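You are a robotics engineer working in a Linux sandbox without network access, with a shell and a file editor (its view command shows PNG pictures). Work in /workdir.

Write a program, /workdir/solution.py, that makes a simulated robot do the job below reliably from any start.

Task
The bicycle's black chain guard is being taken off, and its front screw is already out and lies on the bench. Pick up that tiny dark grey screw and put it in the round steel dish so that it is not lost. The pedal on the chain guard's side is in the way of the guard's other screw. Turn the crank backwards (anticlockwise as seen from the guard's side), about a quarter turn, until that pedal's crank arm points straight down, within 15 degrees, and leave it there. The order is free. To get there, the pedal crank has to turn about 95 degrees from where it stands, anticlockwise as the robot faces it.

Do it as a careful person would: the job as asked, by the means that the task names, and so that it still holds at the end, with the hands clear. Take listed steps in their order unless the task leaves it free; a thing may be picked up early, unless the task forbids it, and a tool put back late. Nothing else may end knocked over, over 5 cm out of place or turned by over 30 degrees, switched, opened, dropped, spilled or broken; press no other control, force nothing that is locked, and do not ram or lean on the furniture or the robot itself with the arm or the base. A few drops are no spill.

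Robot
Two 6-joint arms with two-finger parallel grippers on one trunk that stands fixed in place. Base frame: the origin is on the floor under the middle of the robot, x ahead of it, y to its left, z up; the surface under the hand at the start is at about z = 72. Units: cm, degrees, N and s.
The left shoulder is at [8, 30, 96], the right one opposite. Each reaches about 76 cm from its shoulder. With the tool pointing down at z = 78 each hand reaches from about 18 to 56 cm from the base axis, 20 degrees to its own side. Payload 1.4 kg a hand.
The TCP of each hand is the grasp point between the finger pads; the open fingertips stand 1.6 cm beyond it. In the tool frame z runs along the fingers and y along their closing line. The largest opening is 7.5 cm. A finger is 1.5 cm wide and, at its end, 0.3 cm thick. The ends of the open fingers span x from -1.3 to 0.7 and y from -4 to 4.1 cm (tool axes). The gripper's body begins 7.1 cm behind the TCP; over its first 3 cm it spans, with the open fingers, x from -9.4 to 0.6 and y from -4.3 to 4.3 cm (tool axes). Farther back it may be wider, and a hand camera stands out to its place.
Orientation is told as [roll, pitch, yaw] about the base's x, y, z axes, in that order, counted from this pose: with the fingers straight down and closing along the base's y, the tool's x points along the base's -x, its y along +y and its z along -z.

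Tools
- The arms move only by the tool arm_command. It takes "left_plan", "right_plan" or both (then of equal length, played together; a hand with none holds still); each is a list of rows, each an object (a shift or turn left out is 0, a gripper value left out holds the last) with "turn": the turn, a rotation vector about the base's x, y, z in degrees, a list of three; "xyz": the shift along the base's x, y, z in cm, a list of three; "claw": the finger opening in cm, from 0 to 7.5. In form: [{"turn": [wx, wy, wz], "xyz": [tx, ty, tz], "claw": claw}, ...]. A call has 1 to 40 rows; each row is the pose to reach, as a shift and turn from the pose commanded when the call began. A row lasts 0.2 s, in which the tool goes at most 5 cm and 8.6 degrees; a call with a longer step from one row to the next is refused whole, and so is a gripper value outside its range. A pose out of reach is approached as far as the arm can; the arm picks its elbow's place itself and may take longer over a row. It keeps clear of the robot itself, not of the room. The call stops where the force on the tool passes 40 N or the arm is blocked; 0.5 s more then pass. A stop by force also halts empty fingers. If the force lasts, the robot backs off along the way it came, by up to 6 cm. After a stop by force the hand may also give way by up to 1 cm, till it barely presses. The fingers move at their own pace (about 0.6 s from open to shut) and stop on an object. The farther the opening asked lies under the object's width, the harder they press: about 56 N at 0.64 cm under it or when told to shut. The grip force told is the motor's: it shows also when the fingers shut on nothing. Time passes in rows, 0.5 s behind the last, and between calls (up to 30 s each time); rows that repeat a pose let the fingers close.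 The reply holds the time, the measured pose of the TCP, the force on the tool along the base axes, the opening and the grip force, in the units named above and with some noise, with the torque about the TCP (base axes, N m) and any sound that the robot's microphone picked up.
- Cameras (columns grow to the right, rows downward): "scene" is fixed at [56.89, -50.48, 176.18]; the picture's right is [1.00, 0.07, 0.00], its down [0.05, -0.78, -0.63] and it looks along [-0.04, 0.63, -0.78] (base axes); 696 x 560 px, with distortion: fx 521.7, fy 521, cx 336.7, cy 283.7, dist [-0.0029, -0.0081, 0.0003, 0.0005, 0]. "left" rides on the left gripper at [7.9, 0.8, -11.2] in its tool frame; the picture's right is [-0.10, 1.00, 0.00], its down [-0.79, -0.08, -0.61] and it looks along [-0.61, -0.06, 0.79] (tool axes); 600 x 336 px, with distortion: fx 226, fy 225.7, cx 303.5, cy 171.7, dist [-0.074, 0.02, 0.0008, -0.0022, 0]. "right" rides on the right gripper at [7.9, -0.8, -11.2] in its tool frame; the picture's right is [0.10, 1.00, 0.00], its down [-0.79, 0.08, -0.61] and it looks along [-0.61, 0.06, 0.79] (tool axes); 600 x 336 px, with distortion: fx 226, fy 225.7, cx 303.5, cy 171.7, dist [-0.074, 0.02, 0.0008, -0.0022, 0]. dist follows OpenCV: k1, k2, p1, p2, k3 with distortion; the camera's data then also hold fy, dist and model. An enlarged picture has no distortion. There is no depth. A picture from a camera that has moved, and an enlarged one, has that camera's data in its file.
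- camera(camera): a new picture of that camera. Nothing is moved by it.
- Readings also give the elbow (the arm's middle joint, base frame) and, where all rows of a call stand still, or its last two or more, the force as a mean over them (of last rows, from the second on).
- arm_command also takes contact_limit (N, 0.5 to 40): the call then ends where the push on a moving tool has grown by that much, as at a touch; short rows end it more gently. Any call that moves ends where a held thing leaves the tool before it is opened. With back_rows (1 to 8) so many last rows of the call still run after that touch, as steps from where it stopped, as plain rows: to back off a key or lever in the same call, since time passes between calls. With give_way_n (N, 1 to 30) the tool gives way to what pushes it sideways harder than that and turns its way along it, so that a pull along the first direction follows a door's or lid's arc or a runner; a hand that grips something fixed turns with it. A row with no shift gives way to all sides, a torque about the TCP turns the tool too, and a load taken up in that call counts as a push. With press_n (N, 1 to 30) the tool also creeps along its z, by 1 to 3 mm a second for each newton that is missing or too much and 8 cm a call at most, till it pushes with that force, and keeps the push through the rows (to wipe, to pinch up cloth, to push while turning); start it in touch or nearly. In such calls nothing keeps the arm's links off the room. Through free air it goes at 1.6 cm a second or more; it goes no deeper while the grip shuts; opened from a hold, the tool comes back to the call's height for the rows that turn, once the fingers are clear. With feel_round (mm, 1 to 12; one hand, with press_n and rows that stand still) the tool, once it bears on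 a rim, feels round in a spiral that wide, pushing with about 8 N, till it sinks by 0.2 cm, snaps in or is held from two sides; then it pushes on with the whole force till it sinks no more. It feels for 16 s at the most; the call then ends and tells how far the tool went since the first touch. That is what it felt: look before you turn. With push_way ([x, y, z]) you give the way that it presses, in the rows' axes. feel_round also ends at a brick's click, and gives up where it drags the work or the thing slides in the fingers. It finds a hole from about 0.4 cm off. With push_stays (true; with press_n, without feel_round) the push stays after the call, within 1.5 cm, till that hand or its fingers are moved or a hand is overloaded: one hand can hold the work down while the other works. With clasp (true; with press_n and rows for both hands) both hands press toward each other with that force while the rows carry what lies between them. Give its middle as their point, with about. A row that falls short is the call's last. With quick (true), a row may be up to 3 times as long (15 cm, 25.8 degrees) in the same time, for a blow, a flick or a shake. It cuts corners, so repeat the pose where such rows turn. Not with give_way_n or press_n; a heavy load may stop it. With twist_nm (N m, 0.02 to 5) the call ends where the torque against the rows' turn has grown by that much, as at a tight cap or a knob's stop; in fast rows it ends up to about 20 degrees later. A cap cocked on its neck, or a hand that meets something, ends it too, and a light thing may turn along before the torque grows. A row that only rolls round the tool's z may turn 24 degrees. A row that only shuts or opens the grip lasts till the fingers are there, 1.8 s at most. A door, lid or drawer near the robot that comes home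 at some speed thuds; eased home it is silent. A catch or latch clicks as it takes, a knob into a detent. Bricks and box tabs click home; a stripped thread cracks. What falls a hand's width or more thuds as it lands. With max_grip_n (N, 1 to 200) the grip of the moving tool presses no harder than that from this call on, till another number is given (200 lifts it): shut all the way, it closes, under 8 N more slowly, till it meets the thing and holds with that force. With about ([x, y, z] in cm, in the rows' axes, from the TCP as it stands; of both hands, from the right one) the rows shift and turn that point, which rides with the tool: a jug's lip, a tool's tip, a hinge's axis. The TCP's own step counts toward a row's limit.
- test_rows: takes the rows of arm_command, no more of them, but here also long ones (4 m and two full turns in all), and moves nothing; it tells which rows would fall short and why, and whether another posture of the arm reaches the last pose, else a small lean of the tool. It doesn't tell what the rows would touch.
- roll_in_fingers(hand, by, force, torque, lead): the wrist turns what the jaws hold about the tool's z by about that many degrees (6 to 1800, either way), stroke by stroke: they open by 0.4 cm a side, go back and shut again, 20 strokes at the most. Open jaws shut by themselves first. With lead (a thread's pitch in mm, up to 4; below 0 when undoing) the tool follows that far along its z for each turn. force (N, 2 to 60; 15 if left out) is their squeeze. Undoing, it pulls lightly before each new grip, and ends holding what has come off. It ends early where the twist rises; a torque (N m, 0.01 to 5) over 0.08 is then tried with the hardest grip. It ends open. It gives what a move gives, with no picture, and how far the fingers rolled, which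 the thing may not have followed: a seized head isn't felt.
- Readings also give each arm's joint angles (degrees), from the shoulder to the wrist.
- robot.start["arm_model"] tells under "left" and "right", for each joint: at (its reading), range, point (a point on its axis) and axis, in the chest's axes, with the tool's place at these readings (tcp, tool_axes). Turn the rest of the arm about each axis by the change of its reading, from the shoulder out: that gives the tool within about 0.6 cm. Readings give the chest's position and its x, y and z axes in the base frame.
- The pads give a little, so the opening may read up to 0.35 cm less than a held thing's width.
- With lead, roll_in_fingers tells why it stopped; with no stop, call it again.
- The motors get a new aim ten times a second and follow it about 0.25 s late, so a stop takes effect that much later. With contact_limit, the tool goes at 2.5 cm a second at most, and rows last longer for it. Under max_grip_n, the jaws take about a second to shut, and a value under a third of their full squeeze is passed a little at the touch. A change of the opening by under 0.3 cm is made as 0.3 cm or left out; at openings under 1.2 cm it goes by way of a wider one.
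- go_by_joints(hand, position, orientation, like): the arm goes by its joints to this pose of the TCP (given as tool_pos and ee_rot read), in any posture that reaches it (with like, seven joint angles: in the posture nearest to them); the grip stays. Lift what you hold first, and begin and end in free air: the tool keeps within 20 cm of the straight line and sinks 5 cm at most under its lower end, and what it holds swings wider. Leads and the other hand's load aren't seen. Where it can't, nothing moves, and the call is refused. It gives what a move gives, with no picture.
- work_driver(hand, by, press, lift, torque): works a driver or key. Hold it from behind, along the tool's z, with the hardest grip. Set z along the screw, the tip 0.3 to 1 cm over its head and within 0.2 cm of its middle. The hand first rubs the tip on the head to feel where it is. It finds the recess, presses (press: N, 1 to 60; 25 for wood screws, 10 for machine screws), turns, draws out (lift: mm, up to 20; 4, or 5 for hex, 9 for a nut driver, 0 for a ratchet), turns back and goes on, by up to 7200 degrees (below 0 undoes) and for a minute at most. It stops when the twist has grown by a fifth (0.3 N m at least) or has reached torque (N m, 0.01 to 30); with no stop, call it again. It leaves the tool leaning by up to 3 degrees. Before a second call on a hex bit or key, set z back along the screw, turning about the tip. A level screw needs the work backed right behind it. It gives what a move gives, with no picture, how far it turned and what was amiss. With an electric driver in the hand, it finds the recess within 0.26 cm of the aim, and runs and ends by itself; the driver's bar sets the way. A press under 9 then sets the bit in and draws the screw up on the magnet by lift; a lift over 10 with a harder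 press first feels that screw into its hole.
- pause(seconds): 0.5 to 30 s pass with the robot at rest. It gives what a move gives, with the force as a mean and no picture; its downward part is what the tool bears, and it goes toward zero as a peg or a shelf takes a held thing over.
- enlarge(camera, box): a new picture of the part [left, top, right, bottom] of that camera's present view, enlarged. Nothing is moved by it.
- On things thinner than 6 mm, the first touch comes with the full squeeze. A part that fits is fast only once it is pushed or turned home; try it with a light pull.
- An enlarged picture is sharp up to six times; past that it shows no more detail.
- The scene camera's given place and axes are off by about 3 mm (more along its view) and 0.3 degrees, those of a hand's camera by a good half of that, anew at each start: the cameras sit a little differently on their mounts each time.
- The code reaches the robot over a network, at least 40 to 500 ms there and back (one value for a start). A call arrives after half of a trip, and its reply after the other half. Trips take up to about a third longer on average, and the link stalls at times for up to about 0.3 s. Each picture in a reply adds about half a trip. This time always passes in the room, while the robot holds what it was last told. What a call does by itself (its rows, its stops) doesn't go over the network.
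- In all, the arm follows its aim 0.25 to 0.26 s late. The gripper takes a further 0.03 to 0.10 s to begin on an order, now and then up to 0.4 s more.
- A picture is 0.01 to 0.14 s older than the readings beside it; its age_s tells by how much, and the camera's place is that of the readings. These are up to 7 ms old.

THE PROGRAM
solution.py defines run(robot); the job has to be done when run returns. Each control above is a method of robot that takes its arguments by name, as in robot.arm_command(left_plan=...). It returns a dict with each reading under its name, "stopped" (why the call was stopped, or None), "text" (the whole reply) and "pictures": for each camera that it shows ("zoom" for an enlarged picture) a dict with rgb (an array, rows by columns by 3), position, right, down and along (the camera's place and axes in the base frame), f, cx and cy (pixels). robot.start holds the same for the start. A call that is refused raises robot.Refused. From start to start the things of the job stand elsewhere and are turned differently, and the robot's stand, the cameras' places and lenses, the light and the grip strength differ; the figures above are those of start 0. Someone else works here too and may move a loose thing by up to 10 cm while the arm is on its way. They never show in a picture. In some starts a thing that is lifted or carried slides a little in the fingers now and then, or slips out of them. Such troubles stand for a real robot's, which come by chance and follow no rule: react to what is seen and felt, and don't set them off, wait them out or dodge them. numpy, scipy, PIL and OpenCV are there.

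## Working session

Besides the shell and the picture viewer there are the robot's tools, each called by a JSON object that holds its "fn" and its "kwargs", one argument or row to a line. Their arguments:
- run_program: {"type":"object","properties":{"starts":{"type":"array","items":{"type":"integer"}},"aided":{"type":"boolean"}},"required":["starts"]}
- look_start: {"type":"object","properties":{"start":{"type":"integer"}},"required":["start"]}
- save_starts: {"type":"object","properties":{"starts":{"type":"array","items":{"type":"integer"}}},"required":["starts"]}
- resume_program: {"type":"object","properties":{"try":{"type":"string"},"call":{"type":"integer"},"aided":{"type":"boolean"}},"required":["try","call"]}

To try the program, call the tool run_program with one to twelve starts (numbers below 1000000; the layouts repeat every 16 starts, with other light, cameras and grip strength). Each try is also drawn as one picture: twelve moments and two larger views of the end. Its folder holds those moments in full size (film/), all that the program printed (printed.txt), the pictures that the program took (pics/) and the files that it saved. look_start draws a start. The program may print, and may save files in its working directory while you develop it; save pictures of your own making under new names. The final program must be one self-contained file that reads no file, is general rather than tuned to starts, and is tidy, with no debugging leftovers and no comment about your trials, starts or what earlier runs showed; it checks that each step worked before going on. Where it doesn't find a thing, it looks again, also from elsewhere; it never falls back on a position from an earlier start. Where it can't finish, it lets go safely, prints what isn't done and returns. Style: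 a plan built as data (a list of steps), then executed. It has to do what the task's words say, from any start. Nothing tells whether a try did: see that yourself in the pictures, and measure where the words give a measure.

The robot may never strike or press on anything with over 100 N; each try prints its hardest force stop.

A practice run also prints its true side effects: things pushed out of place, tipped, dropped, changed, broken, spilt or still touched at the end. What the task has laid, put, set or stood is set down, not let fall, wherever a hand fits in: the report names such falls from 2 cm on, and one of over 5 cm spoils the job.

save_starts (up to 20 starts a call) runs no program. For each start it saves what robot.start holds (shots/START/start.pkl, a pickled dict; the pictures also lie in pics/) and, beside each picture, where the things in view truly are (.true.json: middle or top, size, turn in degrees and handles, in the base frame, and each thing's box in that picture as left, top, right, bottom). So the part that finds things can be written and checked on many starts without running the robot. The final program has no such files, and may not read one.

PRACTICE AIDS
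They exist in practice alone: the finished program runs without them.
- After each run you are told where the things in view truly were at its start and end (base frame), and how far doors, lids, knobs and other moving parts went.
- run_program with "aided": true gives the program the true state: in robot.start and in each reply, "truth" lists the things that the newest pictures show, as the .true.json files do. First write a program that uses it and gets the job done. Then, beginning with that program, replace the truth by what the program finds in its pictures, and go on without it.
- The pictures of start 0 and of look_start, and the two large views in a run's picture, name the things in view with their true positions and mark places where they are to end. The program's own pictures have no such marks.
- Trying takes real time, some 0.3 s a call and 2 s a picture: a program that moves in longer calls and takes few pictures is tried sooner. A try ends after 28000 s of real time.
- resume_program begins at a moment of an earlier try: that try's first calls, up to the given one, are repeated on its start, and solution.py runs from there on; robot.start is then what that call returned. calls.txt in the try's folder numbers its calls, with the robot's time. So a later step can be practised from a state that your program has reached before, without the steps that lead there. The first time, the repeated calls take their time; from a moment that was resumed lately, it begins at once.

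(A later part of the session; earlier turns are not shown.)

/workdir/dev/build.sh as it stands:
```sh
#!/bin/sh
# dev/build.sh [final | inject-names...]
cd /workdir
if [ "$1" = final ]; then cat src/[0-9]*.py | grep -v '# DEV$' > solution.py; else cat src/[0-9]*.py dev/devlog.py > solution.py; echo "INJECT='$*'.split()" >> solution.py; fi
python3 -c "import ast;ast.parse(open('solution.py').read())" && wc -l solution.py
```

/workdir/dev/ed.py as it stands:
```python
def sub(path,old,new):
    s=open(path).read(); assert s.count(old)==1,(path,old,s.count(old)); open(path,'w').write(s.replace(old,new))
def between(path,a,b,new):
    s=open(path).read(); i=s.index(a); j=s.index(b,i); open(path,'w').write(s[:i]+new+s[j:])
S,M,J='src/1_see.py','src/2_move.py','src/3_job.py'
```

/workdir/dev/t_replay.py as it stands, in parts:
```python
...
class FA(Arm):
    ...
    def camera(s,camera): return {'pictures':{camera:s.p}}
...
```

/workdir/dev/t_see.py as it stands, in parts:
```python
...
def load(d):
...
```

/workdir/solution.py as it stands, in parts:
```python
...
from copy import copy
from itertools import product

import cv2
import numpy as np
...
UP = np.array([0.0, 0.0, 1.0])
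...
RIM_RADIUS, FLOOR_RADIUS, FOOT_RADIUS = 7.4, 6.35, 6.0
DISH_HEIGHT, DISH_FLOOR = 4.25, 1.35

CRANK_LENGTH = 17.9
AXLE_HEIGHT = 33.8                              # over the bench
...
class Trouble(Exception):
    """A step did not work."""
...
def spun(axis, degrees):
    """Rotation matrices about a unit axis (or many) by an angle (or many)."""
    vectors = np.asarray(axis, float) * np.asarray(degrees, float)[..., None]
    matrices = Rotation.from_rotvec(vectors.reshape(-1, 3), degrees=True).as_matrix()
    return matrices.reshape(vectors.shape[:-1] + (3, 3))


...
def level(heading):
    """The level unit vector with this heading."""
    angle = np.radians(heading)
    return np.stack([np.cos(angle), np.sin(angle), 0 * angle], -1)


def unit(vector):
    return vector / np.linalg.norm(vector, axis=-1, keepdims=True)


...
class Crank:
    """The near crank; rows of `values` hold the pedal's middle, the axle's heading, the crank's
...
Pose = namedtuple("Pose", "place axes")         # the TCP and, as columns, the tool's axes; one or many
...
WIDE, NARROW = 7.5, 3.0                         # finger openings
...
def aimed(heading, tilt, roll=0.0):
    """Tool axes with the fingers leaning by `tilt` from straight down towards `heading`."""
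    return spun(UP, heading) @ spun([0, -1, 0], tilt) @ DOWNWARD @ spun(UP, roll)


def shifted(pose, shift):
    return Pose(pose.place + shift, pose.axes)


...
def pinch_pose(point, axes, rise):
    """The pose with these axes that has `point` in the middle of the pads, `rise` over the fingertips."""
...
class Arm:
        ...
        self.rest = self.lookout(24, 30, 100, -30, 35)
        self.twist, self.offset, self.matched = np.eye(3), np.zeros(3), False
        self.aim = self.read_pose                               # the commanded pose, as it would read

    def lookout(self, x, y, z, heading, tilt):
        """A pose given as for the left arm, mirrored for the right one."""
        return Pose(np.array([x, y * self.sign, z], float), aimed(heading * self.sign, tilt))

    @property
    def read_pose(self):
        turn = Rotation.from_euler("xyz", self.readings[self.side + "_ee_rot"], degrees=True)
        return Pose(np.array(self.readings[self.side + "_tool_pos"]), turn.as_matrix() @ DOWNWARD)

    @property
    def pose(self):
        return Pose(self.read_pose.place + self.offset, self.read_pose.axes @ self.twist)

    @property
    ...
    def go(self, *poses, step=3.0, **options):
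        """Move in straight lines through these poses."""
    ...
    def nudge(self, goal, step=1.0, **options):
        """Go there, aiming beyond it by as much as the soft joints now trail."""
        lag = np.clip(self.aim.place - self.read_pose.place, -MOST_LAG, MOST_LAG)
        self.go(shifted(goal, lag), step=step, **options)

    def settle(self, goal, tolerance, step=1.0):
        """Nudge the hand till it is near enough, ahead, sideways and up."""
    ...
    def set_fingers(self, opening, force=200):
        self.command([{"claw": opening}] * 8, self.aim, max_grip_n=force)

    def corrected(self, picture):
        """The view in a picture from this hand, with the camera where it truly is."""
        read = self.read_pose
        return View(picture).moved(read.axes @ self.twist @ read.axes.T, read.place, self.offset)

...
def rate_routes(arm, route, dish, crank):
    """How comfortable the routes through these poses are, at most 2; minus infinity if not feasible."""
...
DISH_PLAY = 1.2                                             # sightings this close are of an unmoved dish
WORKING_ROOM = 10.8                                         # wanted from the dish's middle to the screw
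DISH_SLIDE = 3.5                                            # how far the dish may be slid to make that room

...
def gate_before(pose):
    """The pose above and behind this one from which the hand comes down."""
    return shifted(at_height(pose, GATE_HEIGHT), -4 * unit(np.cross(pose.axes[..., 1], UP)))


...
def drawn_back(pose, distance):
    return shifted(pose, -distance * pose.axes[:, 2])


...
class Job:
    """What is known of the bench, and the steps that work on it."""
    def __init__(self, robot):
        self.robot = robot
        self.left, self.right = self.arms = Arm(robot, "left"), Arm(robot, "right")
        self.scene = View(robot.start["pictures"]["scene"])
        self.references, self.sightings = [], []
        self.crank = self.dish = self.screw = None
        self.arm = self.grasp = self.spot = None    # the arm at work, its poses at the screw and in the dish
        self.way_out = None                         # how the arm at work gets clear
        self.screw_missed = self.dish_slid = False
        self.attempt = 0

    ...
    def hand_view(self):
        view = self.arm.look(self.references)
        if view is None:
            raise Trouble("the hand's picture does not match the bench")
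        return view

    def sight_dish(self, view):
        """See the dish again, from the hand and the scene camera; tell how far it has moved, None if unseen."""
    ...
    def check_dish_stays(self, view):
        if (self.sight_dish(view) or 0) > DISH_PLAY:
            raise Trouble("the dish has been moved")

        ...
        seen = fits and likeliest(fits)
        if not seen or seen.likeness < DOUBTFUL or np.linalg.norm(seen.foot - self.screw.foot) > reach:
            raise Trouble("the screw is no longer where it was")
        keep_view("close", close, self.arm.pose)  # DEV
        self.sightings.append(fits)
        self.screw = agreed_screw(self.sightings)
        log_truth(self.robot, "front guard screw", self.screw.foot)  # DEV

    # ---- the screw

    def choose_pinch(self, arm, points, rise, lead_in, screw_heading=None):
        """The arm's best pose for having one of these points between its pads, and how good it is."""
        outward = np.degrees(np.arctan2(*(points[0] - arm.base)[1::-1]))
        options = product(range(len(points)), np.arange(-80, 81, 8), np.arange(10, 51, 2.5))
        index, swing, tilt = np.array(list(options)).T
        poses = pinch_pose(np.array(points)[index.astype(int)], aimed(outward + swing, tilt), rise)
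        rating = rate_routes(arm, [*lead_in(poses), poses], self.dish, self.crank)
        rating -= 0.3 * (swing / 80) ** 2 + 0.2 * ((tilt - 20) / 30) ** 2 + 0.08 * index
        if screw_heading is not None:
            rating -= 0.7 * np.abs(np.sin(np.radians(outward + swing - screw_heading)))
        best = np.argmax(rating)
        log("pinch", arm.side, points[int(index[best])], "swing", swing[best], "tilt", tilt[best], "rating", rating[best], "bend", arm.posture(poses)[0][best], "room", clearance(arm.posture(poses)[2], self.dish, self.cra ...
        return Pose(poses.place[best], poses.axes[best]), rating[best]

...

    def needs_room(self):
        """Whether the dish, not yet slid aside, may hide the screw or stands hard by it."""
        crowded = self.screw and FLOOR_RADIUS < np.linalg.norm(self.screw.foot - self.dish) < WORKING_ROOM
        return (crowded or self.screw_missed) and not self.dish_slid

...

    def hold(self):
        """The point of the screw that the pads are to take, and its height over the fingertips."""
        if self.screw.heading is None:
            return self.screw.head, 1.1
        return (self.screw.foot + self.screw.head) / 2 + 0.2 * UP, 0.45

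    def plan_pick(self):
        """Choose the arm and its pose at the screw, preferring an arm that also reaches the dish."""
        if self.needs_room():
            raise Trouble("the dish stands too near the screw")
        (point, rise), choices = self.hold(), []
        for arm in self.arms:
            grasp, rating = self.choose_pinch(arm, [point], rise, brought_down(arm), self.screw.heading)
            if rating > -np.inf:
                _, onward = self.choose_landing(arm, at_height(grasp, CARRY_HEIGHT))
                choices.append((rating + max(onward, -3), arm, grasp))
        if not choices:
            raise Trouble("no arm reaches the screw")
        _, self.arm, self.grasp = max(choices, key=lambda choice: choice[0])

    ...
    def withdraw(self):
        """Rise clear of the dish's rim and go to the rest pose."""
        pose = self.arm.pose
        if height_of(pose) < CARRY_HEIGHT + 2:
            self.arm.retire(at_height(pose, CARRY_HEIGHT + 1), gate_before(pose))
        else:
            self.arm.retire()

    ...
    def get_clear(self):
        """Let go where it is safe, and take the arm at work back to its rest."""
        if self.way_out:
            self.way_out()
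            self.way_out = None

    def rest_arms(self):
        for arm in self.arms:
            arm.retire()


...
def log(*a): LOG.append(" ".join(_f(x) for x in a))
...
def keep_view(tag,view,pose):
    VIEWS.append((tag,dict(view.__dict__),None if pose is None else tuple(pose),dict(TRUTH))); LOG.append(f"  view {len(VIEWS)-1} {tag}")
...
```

View /workdir/pics/a.png

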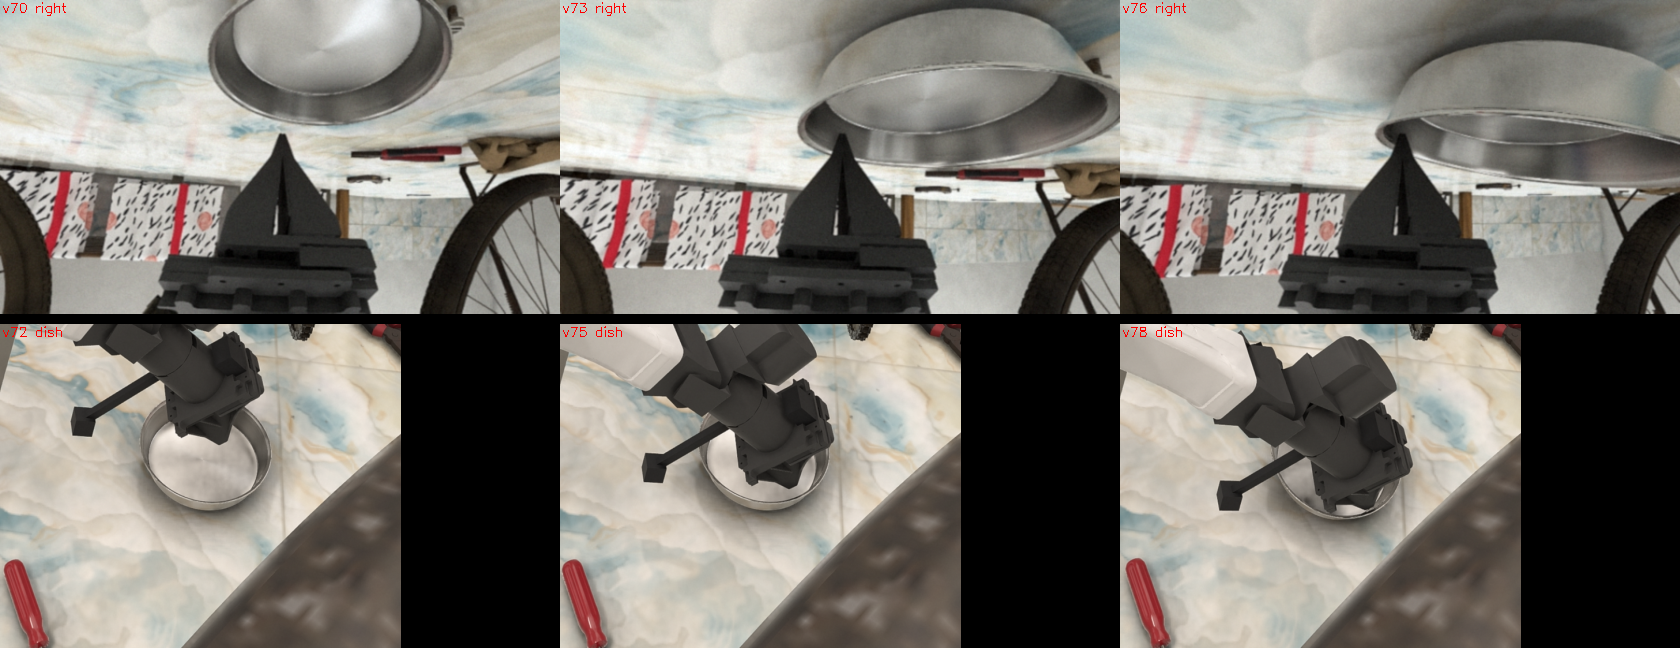

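```bash
cd /workdir; python3 - <<'EOF'
exec(open('dev/ed.py').read())
between(J,"    def needs_room(self):","    def hold(self):","")
sub(J,'''    # ---- the screw

''','''    # ---- the dish

    def needs_room(self):
        """Whether the dish, not yet set aside, may hide the screw or stands hard by it."""
        crowded = self.screw and FLOOR_RADIUS < np.linalg.norm(self.screw.foot - self.dish) < WORKING_ROOM
        return (crowded or self.screw_missed) and not self.dish_set_aside

    def choose_wall_grip(self, arm, shift):
        """How well the arm can shift the dish by its wall, and its pose on the wall, away from the screw."""
        swing, tilt, side = np.array(list(product(np.arange(-50, 51, 10), np.arange(10, 41, 5), (-1, 1)))).T
        heading = arm.bearing(self.dish) + swing
        outward = level(heading + 90 * side)
        axes = spun(level(heading), -side * WALL_SLOPE) @ aimed(heading, tilt)
        poses = pinch_pose(self.dish + (RIM_RADIUS - 0.4) * outward + (DISH_HEIGHT - 1) * UP, axes, 1.0)
        above = drawn_back(poses, 5)
        rating = (rate_routes(arm, [arm.rest, gate_before(above), above, poses], self.dish, self.crank)
                  + rate_routes(arm, [shifted(poses, shift), shifted(above, shift)], self.dish + shift, self.crank)
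                  - 0.3 * (swing / 50) ** 2 + np.where(outward @ unit(shift) > -0.3, 0, -np.inf))
        best = np.argmax(rating)
        log("wall", arm.side, swing[best], tilt[best], side[best], rating[best], poses.place[best])  # DEV
        return rating[best], arm, Pose(poses.place[best], poses.axes[best])

    def make_room(self):
        """If need be, take the dish by its wall and set it down a little farther from the screw."""
        if not self.needs_room():
            return
        shift = DISH_SHIFT * unit((self.dish - (self.screw.foot if self.screw else self.crank.hub)) * [1, 1, 0])
        rating, self.arm, grip = max((self.choose_wall_grip(arm, shift) for arm in self.arms), key=itemgetter(0))
        if rating == -np.inf:
            self.dish_set_aside = True
            raise Trouble("no arm can set the dish aside")
        self.rest_arms()
        self.arm.set_fingers(NARROW)
        self.way_out = self.leave_wall
        self.arm.go(gate_before(drawn_back(grip, 5)), drawn_back(grip, 5), step=2.0)
        self.check_dish_stays(self.hand_view())
        self.arm.settle(drawn_back(grip, 4), [0.5, 0.3, 0.5])
        self.arm.settle(grip, [0.5, 0.3, 0.4], step=0.5)
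        self.dish_set_aside = True
        self.arm.set_fingers(0, force=30)
        keep_view("wall", self.arm.corrected(self.robot.camera(camera=self.arm.side)["pictures"][self.arm.side]), self.arm.pose)  # DEV
        taken = self.arm.pose
        self.arm.nudge(shifted(taken, UP), step=0.5)
        self.arm.nudge(shifted(taken, UP + shift), step=0.5)
        keep_view("wall", self.arm.corrected(self.robot.camera(camera=self.arm.side)["pictures"][self.arm.side]), self.arm.pose)  # DEV
        self.arm.settle(shifted(taken, shift), [0.5, 0.5, 0.3], step=0.5)
        self.get_clear()
        moved = self.sight_dish(self.hand_view())
        if moved is not None and moved < DISH_PLAY:
            self.dish_set_aside = False
            raise Trouble("the dish was not set aside")

    def leave_wall(self):
        self.arm.set_fingers(NARROW)
        self.arm.go(drawn_back(self.arm.pose, 5), step=1.0)
        self.withdraw()

    # ---- the screw

''')
sub(J,"self.screw_missed = self.dish_slid = False","self.screw_missed = self.dish_set_aside = False")
sub(J,"DISH_SLIDE = 3.5                                            # how far the dish may be slid to make that room","DISH_SHIFT = 3.5                                            # how far the dish is set aside to make that room")
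sub(J,"pose.axes[:, 2])\n","pose.axes[..., 2])\n")
sub(J,"outward = np.degrees(np.arctan2(*(points[0] - arm.base)[1::-1]))","outward = arm.bearing(points[0])")
sub(J,"max(choices, key=lambda choice: choice[0])","max(choices, key=itemgetter(0))")
sub(S,"from itertools import product\n","from itertools import product\nfrom operator import itemgetter\n")
sub(S,"DISH_HEIGHT, DISH_FLOOR = 4.25, 1.35\n","DISH_HEIGHT, DISH_FLOOR = 4.25, 1.35\nWALL_SLOPE = 19.0                               # off the vertical\n")
sub(M,'''    @property
    def read_pose(self):''','''    def bearing(self, place):
        """The heading from the shoulder to that place."""
        return np.degrees(np.arctan2(*(place - self.base)[1::-1]))

    @property
    def read_pose(self):''')
EOF
dev/build.sh; cat > dev/t_wall.py <<'EOF'
import json,pickle,sys,time
exec(open('solution.py').read())
from multiprocessing import Pool
class R: pass
r=R(); r.start=pickle.load(open('shots/9/start.pkl','rb'))
cases=[((53.1,3.1),(54.8,18)),((63.6,-6.9),(64.8,18)),((55.7,-8.6),(59.8,23)),((60.3,-5.8),(59.8,23)),((54.7,4.5),(54.8,13)),((59.3,2.3),(59.8,18))]
hs=np.arange(-180,1,20)
def cell(a):
    (f,P),hd=a; j=Job(r); j.crank=Crank(np.r_[P,107.1,0,4.3,38]); s=''
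    j.dish=np.r_[f,72]+8.5*level(hd)
    for arm in j.arms:
        q=j.choose_wall_grip(arm,3.5*level(hd))[0]; s+=' '+(arm.side[0]+'%.1f'%q if q>-np.inf else '....')
    return s
res=Pool(2).map(cell,[(c,h) for c in cases for h in hs])
print(' '*14,''.join(f'{y:11d}' for y in hs))
for i,x in enumerate(cases): print(f'{str(x[0]):14}','|'.join(res[i*len(hs):(i+1)*len(hs)]))
EOF
python3 dev/t_wall.py
```

```text
1244 solution.py
                      -180       -160       -140       -120       -100        -80        -60        -40        -20          0
(53.1, 3.1)     l3.2 r3.2| l3.2 r3.2| l3.2 r3.2| l3.2 r3.2| l3.2 r3.2| l3.1 r3.2| l3.1 r3.1| l3.1 r3.1| .... r2.8| .... ....
(63.6, -6.9)    l3.1 r3.2| l3.1 r3.2| l3.1 r3.2| l2.9 r3.2| .... r3.2| .... r3.1| .... r3.1| .... r3.0| .... r3.0| .... ....
(55.7, -8.6)    l3.2 r3.2| l3.2 r3.2| l3.1 r3.2| l3.1 r3.2| l3.0 r3.2| l2.9 r3.2| .... r3.2| .... r3.1| .... r3.1| l2.7 r3.1
(60.3, -5.8)    l3.2 r3.2| l3.1 r3.2| l3.1 r3.2| l3.1 r3.2| l3.0 r3.2| .... r3.1| .... r3.1| .... r3.0| .... r2.9| .... ....
(54.7, 4.5)     l3.2 r3.2| l3.2 r3.2| l3.2 r3.2| l3.2 r3.2| l3.2 r3.1| l3.1 r3.1| l3.1 r3.0| l3.1 r2.9| l3.1 ....| .... ....
(59.3, 2.3)     l3.2 r3.2| l3.2 r3.2| l3.2 r3.2| l3.1 r3.2| l3.1 r3.2| l3.1 r3.1| l3.0 r3.1| .... r3.0| .... r2.8| .... ....
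```

{"fn": "resume_program", "kwargs": {
  "try": "runs/016_start90052",
  "call": 48,
  "aided": true
}}

```text
start 90052: the program ran to its end; ended at 368 s after 181 calls; force stops 0; side effects: parts dish was pushed out of place; picture: runs/021_start90052/film.png
truly, at the start (base frame, cm): front guard screw middle [53.1, 3.1, 72.7], turned 112.0 degrees; steel parts dish middle [53.3, -9.2, 74.1], turned 174.0 degrees; pedal crank middle [68.4, 0.1, 105.8], turned to 44.0 degrees (shut 0.0, open 360.0); flat screwdriver middle [43.4, -27.4, 73.1], turned -60.0 degrees; right pedal middle [54.8, 18.0, 107.1], turned to -0.0 degrees (shut 0.0, open 360.0); brown rag middle [67.2, 36.2, 73.5], its own corners [[72.3, 38.5, 72.1], [69.8, 46.2, 72.0], [65.0, 37.9, 72.1], [73.1, 31.1, 72.1]], 25% lying open; bicycle stand middle [69.9, 48.4, 88.6], turned to -0.0 degrees (shut 0.0, open 72.0); rear brake stirrup middle [69.5, 14.6, 105.3], slid to -0.0 (shut 0.0, open 0.4); rear sprocket middle [65.2, 50.2, 111.2], turned to 105.5 degrees (shut 0.0, open 360.0); chain guard middle [64.5, 14.0, 111.3], turned -90.0 degrees; lower bell crank middle [67.2, -6.2, 110.0], turned to -0.0 degrees (shut -1.0, open 5.0); rear wheel middle [69.9, 50.1, 111.2], turned to 0.0 degrees (shut 0.0, open 360.0); pliers handle middle [78.7, 23.6, 72.9], turned to -0.0 degrees (shut -13.0, open 22.0); front wheel middle [65.3, -61.6, 106.2], turned to 0.9 degrees (shut 0.0, open 360.0)
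truly, at the end (base frame, cm): front guard screw middle [59.6, -6.1, 74.1], turned 115.0 degrees; steel parts dish middle [59.7, -6.0, 74.1], turned 176.0 degrees; pedal crank middle [68.4, 0.1, 105.8], turned to -49.7 degrees (shut 0.0, open 360.0); flat screwdriver middle [43.4, -27.4, 73.1], turned -60.0 degrees; rear guard bracket middle [63.6, 24.2, 111.0], turned to -0.0 degrees (shut 0.0, open 0.0); rear guard screw middle [63.3, 23.4, 112.7], turned -90.0 degrees; right pedal middle [54.7, 0.4, 88.0], turned to 96.5 degrees (shut 0.0, open 360.0); stand catch middle [61.8, 53.6, 109.1], turned to -0.0 degrees (shut 0.0, open 90.0)
truly, parts that move: pedal crank turns from 0 (shut) to 360 (open) degrees: 44 at the start, -49.7 to 44 on the way, -49.7 at the end; right pedal turns from 0 (shut) to 360 (open) degrees: -0 at the start, -0.3 to 96.6 on the way, 96.5 at the end; bicycle stand turns from 0 (shut) to 72 (open) degrees: -0 at the start, -0 to -0 on the way, -0 at the end; rear brake stirrup slides from 0 (shut) to 4 (open) mm: -0 at the start, -0 to -0 on the way, -0 at the end; rear sprocket turns from 0 (shut) to 360 (open) degrees: 105.5 at the start, -119.3 to 105.5 on the way, -119.3 at the end; lower bell crank turns from -1 (shut) to 5 (open) degrees: -0 at the start, -0 to -0 on the way, -0 at the end; rear wheel turns from 0 (shut) to 360 (open) degrees: 0 at the start, 0 to 0.4 on the way, 0.4 at the end; pliers handle turns from -13 (shut) to 22 (open) degrees: -0 at the start, -0 to -0 on the way, -0 at the end
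Trying to put the screw in the dish: the screw was not found.
The screw is in the dish and the crank points down.
```

```bash
cd /workdir && ls && ls runs | tail -30 && cat src/3_job.py
```

```text
dev
pics
runs
shots
solution.py
src
start0
014_start39
015_start104
015_start105
015_start106
015_start107
015_start108
015_start109
015_start110
015_start111
015_start112
015_start113
015_start114
015_start115
016_start123461
016_start17201
016_start250006
016_start33410
016_start371239
016_start480008
016_start48067
016_start5000
016_start612345
016_start777002
016_start90052
016_start905003
017_start90052
018_start90052
019_start90052
020_start90052
021_start90052


# ---------------------------------------------------------------- the job's steps

GATE_HEIGHT, CARRY_HEIGHT, HOVER_HEIGHT = 9.0, 6.3, 3.3     # of the fingertips over the bench
CRANK_TOLERANCE = 9.0                                       # off straight down
DISH_PLAY = 1.2                                             # sightings this close are of an unmoved dish
WORKING_ROOM = 10.8                                         # wanted from the dish's middle to the screw
DISH_SHIFT = 3.5                                            # how far the dish is set aside to make that room

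# where a hand looks from: x, y to its own side, z, heading and tilt
BENCH_LOOKOUTS = [(24, 30, 100, -30, 35), (32, 16, 104, -10, 25), (33, 34, 102, -15, 20)]
CRANK_LOOKOUTS = [((32, 26, 121, -20, 47), (32, 20, 121, -35, 47)),     # the left hand's and the right one's
                  ((33, 32, 120, -20, 47), (32, 16, 120, -25, 47)),
                  ((32, 18, 120, -8, 47), (33, 25, 120, -34, 47))]


def corners(low, high):
    return np.array(list(product(*zip(low, high))), float)


def round_about(place, reach):
    """The corners of a low box round a place on the bench."""
    return corners(place - [reach, reach, 0], place + [reach, reach, 2])


def gate_before(pose):
    """The pose above and behind this one from which the hand comes down."""
    return shifted(at_height(pose, GATE_HEIGHT), -4 * unit(np.cross(pose.axes[..., 1], UP)))


def brought_down(arm):
    """The lead-in of an empty hand that comes from its rest."""
    return lambda poses: [arm.rest, gate_before(poses), at_height(poses, HOVER_HEIGHT)]


def carried_from(start):
    """The lead-in of a hand that brings the screw from `start`."""
    return lambda poses: [start, at_height(poses, CARRY_HEIGHT)]


def drawn_back(pose, distance):
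    return shifted(pose, -distance * pose.axes[..., 2])


def grip_slant(crank):
    """The tread's slant, or the nearest one that the wrist can take."""
    return np.clip((crank.slant + 20) % 180 - 20, 15, 130)


def at_pedal(crank):
    """The left hand's pose with its pads on the pedal's two treads; it leans, to spare the wrist."""
    axes = aimed(crank.heading, 90, grip_slant(crank) - 90) @ spun([0, 1, 0], 25)
    return Pose(crank.pedal - 2.0 * crank.axle + 0.5 * axes[:, 0], axes)


class Job:
    """What is known of the bench, and the steps that work on it."""

    def __init__(self, robot):
        self.robot = robot
        self.left, self.right = self.arms = Arm(robot, "left"), Arm(robot, "right")
        self.scene = View(robot.start["pictures"]["scene"])
        self.references, self.sightings = [], []
        self.crank = self.dish = self.screw = None
        self.arm = self.grasp = self.spot = None    # the arm at work, its poses at the screw and in the dish
        self.way_out = None                         # how the arm at work gets clear
        self.screw_missed = self.dish_set_aside = False
        self.attempt = 0

    # ---- looking

    def scene_zoom(self, points):
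        box = self.scene.box_round(points)
        return box and View(self.robot.enlarge(camera="scene", box=box)["pictures"]["zoom"])

    def zooms(self, hand_views, points):
        """Enlarged views of these places from the scene camera and from the hands."""
        views = [self.scene_zoom(points)] + [arm.zoom(view, points) for arm, view in hand_views.items()]
        for view in views: view and keep_view("zoom", view, None)  # DEV
        return [view for view in views if view]

    def look_from(self, lookouts):
        """Take the hands to these lookouts, and return their views that match the bench."""
        for arm, lookout in zip(self.arms, lookouts):
            arm.go(arm.lookout(*lookout))
        views = {arm: arm.look(self.references) for arm in self.arms}
        return {arm: view for arm, view in views.items() if view}

    def scene_tiles(self):
        """The two halves of the work area, enlarged from the scene camera."""
        middle = sum(WORK_Y) / 2
        tiles = [self.scene_zoom(corners((WORK_X[0], low, BENCH_Z), (WORK_X[1], high, BENCH_Z)))
                 for low, high in ((WORK_Y[0], middle + 3), (middle - 3, WORK_Y[1]))]
        return [tile for tile in tiles if tile]

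    def map_bench(self):
        """Picture the bench with the arms out of the way, and learn where the hands truly are."""
        self.rest_arms()
        self.references = [View(self.robot.camera(camera="scene")["pictures"]["scene"]), *self.scene_tiles()]
        views = self.look_from([BENCH_LOOKOUTS[self.attempt % len(BENCH_LOOKOUTS)]] * 2)
        if not all(arm.matched for arm in self.arms):
            raise Trouble("a hand's picture does not match the bench")
        self.references = [*views.values(), *self.references]
        for view in self.references: keep_view("reference", view, None)  # DEV

    def locate_crank(self):
        """Find the crank: at first anywhere with its pedal to the rear, later at any angle about its hub."""
        if self.crank is None:
            hubs = np.array(list(product(np.arange(46, 76, 1.5), np.arange(-14, 16, 1.5), [BENCH_Z + AXLE_HEIGHT])))
            angles, heading = np.arange(-15, 26, 5), 0
            space = corners((46, -14, BENCH_Z + 14), (80, 30, BENCH_Z + 40))
        else:
            hubs = self.crank.hub + np.array(list(product((-1, 0, 1), repeat=3)))
            angles, heading = np.arange(-140, 26, 5), self.crank.heading
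            space = corners(self.crank.hub - [7, 14, 22], self.crank.hub + [12, 23, 8])
        for lookouts in np.roll(CRANK_LOOKOUTS, -self.attempt, 0):
            views = self.zooms(self.look_from(lookouts), space)
            for view in views: keep_view("crank", view, None)  # DEV
            crank = len(views) > 1 and find_crank(views, hubs, angles, heading)
            if crank:
                self.crank = crank
                log_truth(self.robot, "right pedal", crank.pedal)  # DEV
                return
        raise Trouble("the crank was not found")

    def surveys(self):
        """Find the dish from one lookout after another; yield the hands' views and enlarged ones."""
        near_side = corners((42, -35, BENCH_Z), (75, 18, BENCH_Z + 4))
        for lookout in np.roll(BENCH_LOOKOUTS, -self.attempt, 0):
            hand_views = self.look_from([lookout] * 2)
            views = self.scene_tiles() + [arm.zoom(view, near_side) for arm, view in hand_views.items()]
            views = [view for view in views if view]
            for view in views: keep_view("survey", view, None)  # DEV
            dish = find_dish([*views, *hand_views.values()])
            if dish is not None:
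                self.dish = dish
                yield hand_views, views

    def locate_screw(self):
        """Find the screw: the speck that looks most like it from all sides.  Tell if it is in the dish."""
        for hand_views, views in self.surveys():
            specks = [(view, screw_fits(view, place)) for view in views
                      for place in find_specks(view, self.dish)[:8] if self.crank.faces(place)]
            places = [self.screw.foot] if self.screw else []
            for _, fits in sorted(specks, key=lambda speck: -evidence(*speck, self.dish)):
                screw = likeliest(fits)
                if screw.likeness > DOUBTFUL - 0.05 and all(np.linalg.norm(screw.foot - place) > 2 for place in places):
                    places.append(screw.foot)
            rivals = [[(view, screw_fits(view, place)) for view in self.zooms(hand_views, round_about(place, 4))]
                      for place in places[:4]]
            support = [sum(evidence(*sighting, self.dish) for sighting in rival) for rival in rivals]
            log("specks", places, support)  # DEV
            if max(support, default=0) > 0.25:
                clear = [fits for _, fits in rivals[np.argmax(support)] if likeliest(fits).likeness > DOUBTFUL]
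                self.sightings = sorted(clear, key=lambda fits: likeliest(fits).likeness)
                self.screw = agreed_screw(self.sightings)
                log_truth(self.robot, "steel parts dish", self.dish); log_truth(self.robot, "front guard screw", self.screw.foot)  # DEV
                return in_dish(self.screw.foot, self.dish)
        self.screw_missed = self.dish is not None
        raise Trouble("the screw was not found" if self.screw_missed else "the dish was not found")

    def hand_view(self):
        view = self.arm.look(self.references)
        if view is None:
            raise Trouble("the hand's picture does not match the bench")
        return view

    def sight_dish(self, view):
        """See the dish again, from the hand and the scene camera; tell how far it has moved, None if unseen."""
        views = [view, *self.zooms({}, round_about(self.dish, 18))]
        keep_view("dish", views[-1], None)  # DEV
        before, dish = self.dish, find_dish(views, self.dish)
        if dish is None:
            return None
        log_truth(self.robot, "steel parts dish", dish)  # DEV
        self.dish = dish
        return np.linalg.norm(dish - before)

    def check_dish_stays(self, view):
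        if (self.sight_dish(view) or 0) > DISH_PLAY:
            raise Trouble("the dish has been moved")

    def sight_screw(self, reach):
        """See the screw again from the hand, near the place where it was, with the dish still in its place."""
        view = self.hand_view()
        self.check_dish_stays(view)
        close = self.arm.zoom(view, round_about(self.screw.foot, reach + 2.5))
        fits = close and screw_fits(close, self.screw.foot, reach)
        seen = fits and likeliest(fits)
        if not seen or seen.likeness < DOUBTFUL or np.linalg.norm(seen.foot - self.screw.foot) > reach:
            raise Trouble("the screw is no longer where it was")
        keep_view("close", close, self.arm.pose)  # DEV
        self.sightings.append(fits)
        self.screw = agreed_screw(self.sightings)
        log_truth(self.robot, "front guard screw", self.screw.foot)  # DEV

    # ---- the dish

    def needs_room(self):
        """Whether the dish, not yet set aside, may hide the screw or stands hard by it."""
        crowded = self.screw and FLOOR_RADIUS < np.linalg.norm(self.screw.foot - self.dish) < WORKING_ROOM
        return (crowded or self.screw_missed) and not self.dish_set_aside

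    def choose_wall_grip(self, arm, shift):
        """How well the arm can shift the dish by its wall, and its pose on the wall, away from the screw."""
        swing, tilt, side = np.array(list(product(np.arange(-50, 51, 10), np.arange(10, 41, 5), (-1, 1)))).T
        heading = arm.bearing(self.dish) + swing
        outward = level(heading + 90 * side)
        axes = spun(level(heading), -side * WALL_SLOPE) @ aimed(heading, tilt)
        poses = pinch_pose(self.dish + (RIM_RADIUS - 0.4) * outward + (DISH_HEIGHT - 1) * UP, axes, 1.0)
        above = drawn_back(poses, 5)
        rating = (rate_routes(arm, [arm.rest, gate_before(above), above, poses], self.dish, self.crank)
                  + rate_routes(arm, [shifted(poses, shift), shifted(above, shift)], self.dish + shift, self.crank)
                  - 0.3 * (swing / 50) ** 2 + np.where(outward @ unit(shift) > -0.3, 0, -np.inf))
        best = np.argmax(rating)
        log("wall", arm.side, swing[best], tilt[best], side[best], rating[best], poses.place[best])  # DEV
        return rating[best], arm, Pose(poses.place[best], poses.axes[best])

    def make_room(self):
        """If need be, take the dish by its wall and set it down a little farther from the screw."""
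        if not self.needs_room():
            return
        shift = DISH_SHIFT * unit((self.dish - (self.screw.foot if self.screw else self.crank.hub)) * [1, 1, 0])
        rating, self.arm, grip = max((self.choose_wall_grip(arm, shift) for arm in self.arms), key=itemgetter(0))
        if rating == -np.inf:
            self.dish_set_aside = True
            raise Trouble("no arm can set the dish aside")
        self.rest_arms()
        self.arm.set_fingers(NARROW)
        self.way_out = self.leave_wall
        self.arm.go(gate_before(drawn_back(grip, 5)), drawn_back(grip, 5), step=2.0)
        self.check_dish_stays(self.hand_view())
        self.arm.settle(drawn_back(grip, 4), [0.5, 0.3, 0.5])
        self.arm.settle(grip, [0.5, 0.3, 0.4], step=0.5)
        self.dish_set_aside = True
        self.arm.set_fingers(0, force=30)
        keep_view("wall", self.arm.corrected(self.robot.camera(camera=self.arm.side)["pictures"][self.arm.side]), self.arm.pose)  # DEV
        taken = self.arm.pose
        self.arm.nudge(shifted(taken, UP), step=0.5)
        self.arm.nudge(shifted(taken, UP + shift), step=0.5)
        keep_view("wall", self.arm.corrected(self.robot.camera(camera=self.arm.side)["pictures"][self.arm.side]), self.arm.pose)  # DEV
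        self.arm.settle(shifted(taken, shift), [0.5, 0.5, 0.3], step=0.5)
        self.get_clear()
        moved = self.sight_dish(self.hand_view())
        if moved is not None and moved < DISH_PLAY:
            self.dish_set_aside = False
            raise Trouble("the dish was not set aside")

    def leave_wall(self):
        self.arm.set_fingers(NARROW)
        self.arm.go(drawn_back(self.arm.pose, 5), step=1.0)
        self.withdraw()

    # ---- the screw

    def choose_pinch(self, arm, points, rise, lead_in, screw_heading=None):
        """The arm's best pose for having one of these points between its pads, and how good it is."""
        outward = arm.bearing(points[0])
        options = product(range(len(points)), np.arange(-80, 81, 8), np.arange(10, 51, 2.5))
        index, swing, tilt = np.array(list(options)).T
        poses = pinch_pose(np.array(points)[index.astype(int)], aimed(outward + swing, tilt), rise)
        rating = rate_routes(arm, [*lead_in(poses), poses], self.dish, self.crank)
        rating -= 0.3 * (swing / 80) ** 2 + 0.2 * ((tilt - 20) / 30) ** 2 + 0.08 * index
        if screw_heading is not None:
            rating -= 0.7 * np.abs(np.sin(np.radians(outward + swing - screw_heading)))
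        best = np.argmax(rating)
        log("pinch", arm.side, points[int(index[best])], "swing", swing[best], "tilt", tilt[best], "rating", rating[best], "bend", arm.posture(poses)[0][best], "room", clearance(arm.posture(poses)[2], self.dish, self.crank)[best])  # DEV
        return Pose(poses.place[best], poses.axes[best]), rating[best]

    def choose_landing(self, arm, start):
        """Where and how the arm sets the screw down in the dish, coming from `start`."""
        back = unit((arm.base - self.dish) * [1, 1, 0])
        points = [self.dish + shift * back + (DISH_FLOOR + 1.4) * UP for shift in (0, 1.2, 2.4)]
        return self.choose_pinch(arm, points, 1.0, carried_from(start))

    def hold(self):
        """The point of the screw that the pads are to take, and its height over the fingertips."""
        if self.screw.heading is None:
            return self.screw.head, 1.1
        return (self.screw.foot + self.screw.head) / 2 + 0.2 * UP, 0.45

    def plan_pick(self):
        """Choose the arm and its pose at the screw, preferring an arm that also reaches the dish."""
        if self.needs_room():
            raise Trouble("the dish stands too near the screw")
        (point, rise), choices = self.hold(), []
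        for arm in self.arms:
            grasp, rating = self.choose_pinch(arm, [point], rise, brought_down(arm), self.screw.heading)
            if rating > -np.inf:
                _, onward = self.choose_landing(arm, at_height(grasp, CARRY_HEIGHT))
                choices.append((rating + max(onward, -3), arm, grasp))
        if not choices:
            raise Trouble("no arm reaches the screw")
        _, self.arm, self.grasp = max(choices, key=itemgetter(0))

    def approach_screw(self):
        self.rest_arms()
        self.arm.set_fingers(NARROW)
        self.way_out = self.leave_bench
        self.arm.go(gate_before(self.grasp))
        self.sight_screw(1.5)

    def straddle_screw(self):
        """Come down in stages, aiming anew from a picture, till the screw is between the pads."""
        def goal():
            point, rise = self.hold()
            return pinch_pose(point, self.grasp.axes, rise)
        self.arm.go(at_height(goal(), HOVER_HEIGHT + 3), at_height(goal(), HOVER_HEIGHT), step=1.5)
        self.sight_screw(1.2)
        self.arm.settle(at_height(goal(), 2.4), [0.4, 0.15, 0.7])
        log("miss", self.arm.miss(goal()))  # DEV
        self.arm.settle(at_height(goal(), 1.1), [0.25, 0.12, 0.5], step=0.5)
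        log("miss", self.arm.miss(goal()))  # DEV
        self.arm.settle(goal(), [0.3, 0.15, 0.25], step=0.5)
        if self.screw.heading is not None:      # a lying screw takes fingertips that touch the bench
            self.arm.nudge(at_height(goal(), -0.35), step=0.3)
        log("miss", self.arm.miss(goal()))  # DEV
        view = self.hand_view(); keep_view("straddle", self.arm.zoom(view, round_about(self.screw.foot, 3)), self.arm.pose)  # DEV
        if np.any(np.abs(self.arm.miss(goal())) > [0.8, 0.6, 0.6]):
            raise Trouble("the fingers did not get round the screw")

    def holds_screw(self):
        return 0.12 < self.arm.opening < 1.9

    def check_hold(self):
        if not self.holds_screw():
            raise Trouble("the fingers do not hold the screw")

    def lift_screw(self):
        self.arm.set_fingers(0, force=7)
        self.check_hold()
        self.arm.settle(at_height(self.arm.pose, CARRY_HEIGHT), [1.5, 1.5, 0.5])
        inject(self, "lift")  # DEV
        self.check_hold()

    def carry_screw(self):
        """Take the screw over the dish, following the dish if it is moved meanwhile."""
        for _ in range(5):
            self.spot, rating = self.choose_landing(self.arm, self.arm.pose)
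            if inject(self, "relay"): rating = -np.inf  # DEV
            if rating == -np.inf:
                self.choose_relay()
                raise Trouble(f"the {self.arm.side} arm does not reach the dish")
            self.arm.go(at_height(self.spot, CARRY_HEIGHT), step=2.0)
            inject(self, "carry")  # DEV
            self.check_hold()
            moved = self.sight_dish(self.hand_view())
            if inject(self, "blind"): moved = None  # DEV
            if moved is None:
                self.withdraw()
                if not any(self.surveys()):
                    raise Trouble("the dish was not found")
                self.rest_arms()
            elif moved < DISH_PLAY:
                return
        raise Trouble("the dish does not stay in its place")

    def choose_relay(self):
        """Have the screw put back at a free spot that both arms reach."""
        spots = [np.array([50.0, y, BENCH_Z + 1.3]) for y in (0, 7, -7, 14, -14)]
        spots = [spot for spot in spots if np.linalg.norm(spot - self.dish) > RIM_RADIUS + 5]
        relay, rating = self.choose_pinch(self.arm, spots, 1.0, carried_from(self.arm.pose))
        if rating > -np.inf:
            self.grasp = relay

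    def set_screw_down(self):
        self.arm.settle(self.spot, [0.8, 0.8, 0.35])
        self.check_hold()
        self.arm.set_fingers(NARROW - 0.5)
        self.arm.go(at_height(self.spot, CARRY_HEIGHT + 1), step=1.5)

    def check_screw(self):
        view, floor = self.hand_view(), np.r_[self.spot.place[:2], BENCH_Z + DISH_FLOOR]
        close = self.arm.zoom(view, round_about(floor, 6))
        keep_view("check", close, None)  # DEV
        screw = close and likeliest(screw_fits(close, floor, 2.0))
        if inject(self, "check"): screw = None  # DEV
        if self.sight_dish(view) is None or not (screw and screw.likeness > DOUBTFUL and in_dish(screw.foot, self.dish)):
            raise Trouble("the screw is not seen in the dish")

    def withdraw(self):
        """Rise clear of the dish's rim and go to the rest pose."""
        pose = self.arm.pose
        if height_of(pose) < CARRY_HEIGHT + 2:
            self.arm.retire(at_height(pose, CARRY_HEIGHT + 1), gate_before(pose))
        else:
            self.arm.retire()

    def leave_bench(self):
        """Put the screw back on the bench if it is still held, and withdraw."""
        if self.holds_screw():
            raised = at_height(self.arm.pose, max(height_of(self.arm.pose), CARRY_HEIGHT))
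            self.arm.go(raised, at_height(self.grasp, CARRY_HEIGHT), step=2.0)
            self.arm.settle(at_height(self.grasp, 0.4), [1.0, 1.0, 0.35])
        self.arm.set_fingers(NARROW - 0.5)
        self.withdraw()

    # ---- the crank

    def grip_pedal(self):
        """Slide the open fingers over the pedal and shut them; tell if the crank is down already."""
        self.arm, crank = self.left, self.crank
        if abs(crank.angle - CRANK_DOWN) < CRANK_TOLERANCE:
            return True
        self.right.retire()
        self.arm.set_fingers(WIDE)
        on = shifted(at_pedal(crank), -0.4 * crank.arm_frame[:, 2])     # a forward push would drive the wheel
        self.arm.go(drawn_back(on, 15))
        self.way_out = self.leave_pedal
        self.arm.go(drawn_back(on, 9), step=1.5)
        self.arm.settle(drawn_back(on, 8), [0.6, 0.6, 0.6])
        keep_view("pre", self.arm.corrected(self.robot.camera(camera="left")["pictures"]["left"]), self.arm.pose)  # DEV
        self.arm.nudge(on, step=0.5, contact_limit=20)
        keep_view("in", self.arm.corrected(self.robot.camera(camera="left")["pictures"]["left"]), self.arm.pose)  # DEV
        self.arm.set_fingers(0, force=30)
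        log_truth(self.robot, "right pedal", self.arm.pose.place + crank.pedal - at_pedal(crank).place, True)  # DEV
        self.check_pedal_hold()

    def check_pedal_hold(self):
        if not 1.5 < self.arm.opening < 4.5:
            raise Trouble("the fingers do not hold the pedal")

    def turn_crank(self):
        """Lead the pedal round its circle till it is straight under the axle."""
        count = int(abs(CRANK_DOWN - self.crank.angle) / 3) + 2
        arc = [at_pedal(self.crank.turned(angle, slant)) for angle, slant in
               np.linspace((self.crank.angle, grip_slant(self.crank)), (CRANK_DOWN, 40), count)[1:]]
        if inject(self, "half"): arc = arc[:len(arc) * 2 // 3]  # DEV
        self.arm.go(*arc)
        self.arm.nudge(arc[-1])
        self.check_pedal_hold()

    def leave_pedal(self):
        self.arm.set_fingers(WIDE)
        pose = self.arm.pose
        self.arm.go(drawn_back(pose, 14 + (pose.place - self.crank.hub) @ self.crank.axle), step=1.5)
        self.arm.retire()

    def check_crank(self):
        self.locate_crank()
        if abs(self.crank.angle - CRANK_DOWN) > CRANK_TOLERANCE:
            raise Trouble(f"the crank is {abs(self.crank.angle - CRANK_DOWN):.0f} degrees off straight down")

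    # ---- either

    def get_clear(self):
        """Let go where it is safe, and take the arm at work back to its rest."""
        if self.way_out:
            self.way_out()
            self.way_out = None

    def rest_arms(self):
        for arm in self.arms:
            arm.retire()


# ---------------------------------------------------------------- the plan

Goal = namedtuple("Goal", "what tries steps")   # a step that returns true has found the goal reached

PLAN = [
    Goal("put the screw in the dish", 8, [
        Job.map_bench, Job.locate_crank, Job.make_room, Job.locate_screw, Job.plan_pick, Job.approach_screw,
        Job.straddle_screw, Job.lift_screw, Job.carry_screw, Job.set_screw_down, Job.check_screw, Job.get_clear]),
    Goal("turn the crank straight down", 4, [
        Job.map_bench, Job.locate_crank, Job.grip_pedal, Job.turn_crank, Job.get_clear, Job.check_crank]),
    Goal("take the hands clear", 3, [Job.get_clear, Job.rest_arms]),
]


def pursue(job, goal):
    """Run the goal's steps, from the first one again after any trouble; tell if it was reached."""
    for job.attempt in range(goal.tries):
        try:
            for step in [Job.get_clear, *goal.steps]:
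                log("STEP", step.__name__)  # DEV
                if step(job):
                    break
            return True
        except (Trouble, job.robot.Refused) as trouble:
            log("TROUBLE", trouble)  # DEV
            print(f"Trying to {goal.what}: {trouble}.")
    return False


def run(robot):
    job = Job(robot)
    undone = []
    for goal in PLAN:
        if not pursue(job, goal):
            undone.append(goal.what)
    print("Not done: " + "; ".join(undone) + "." if undone else "The screw is in the dish and the crank points down.")
```

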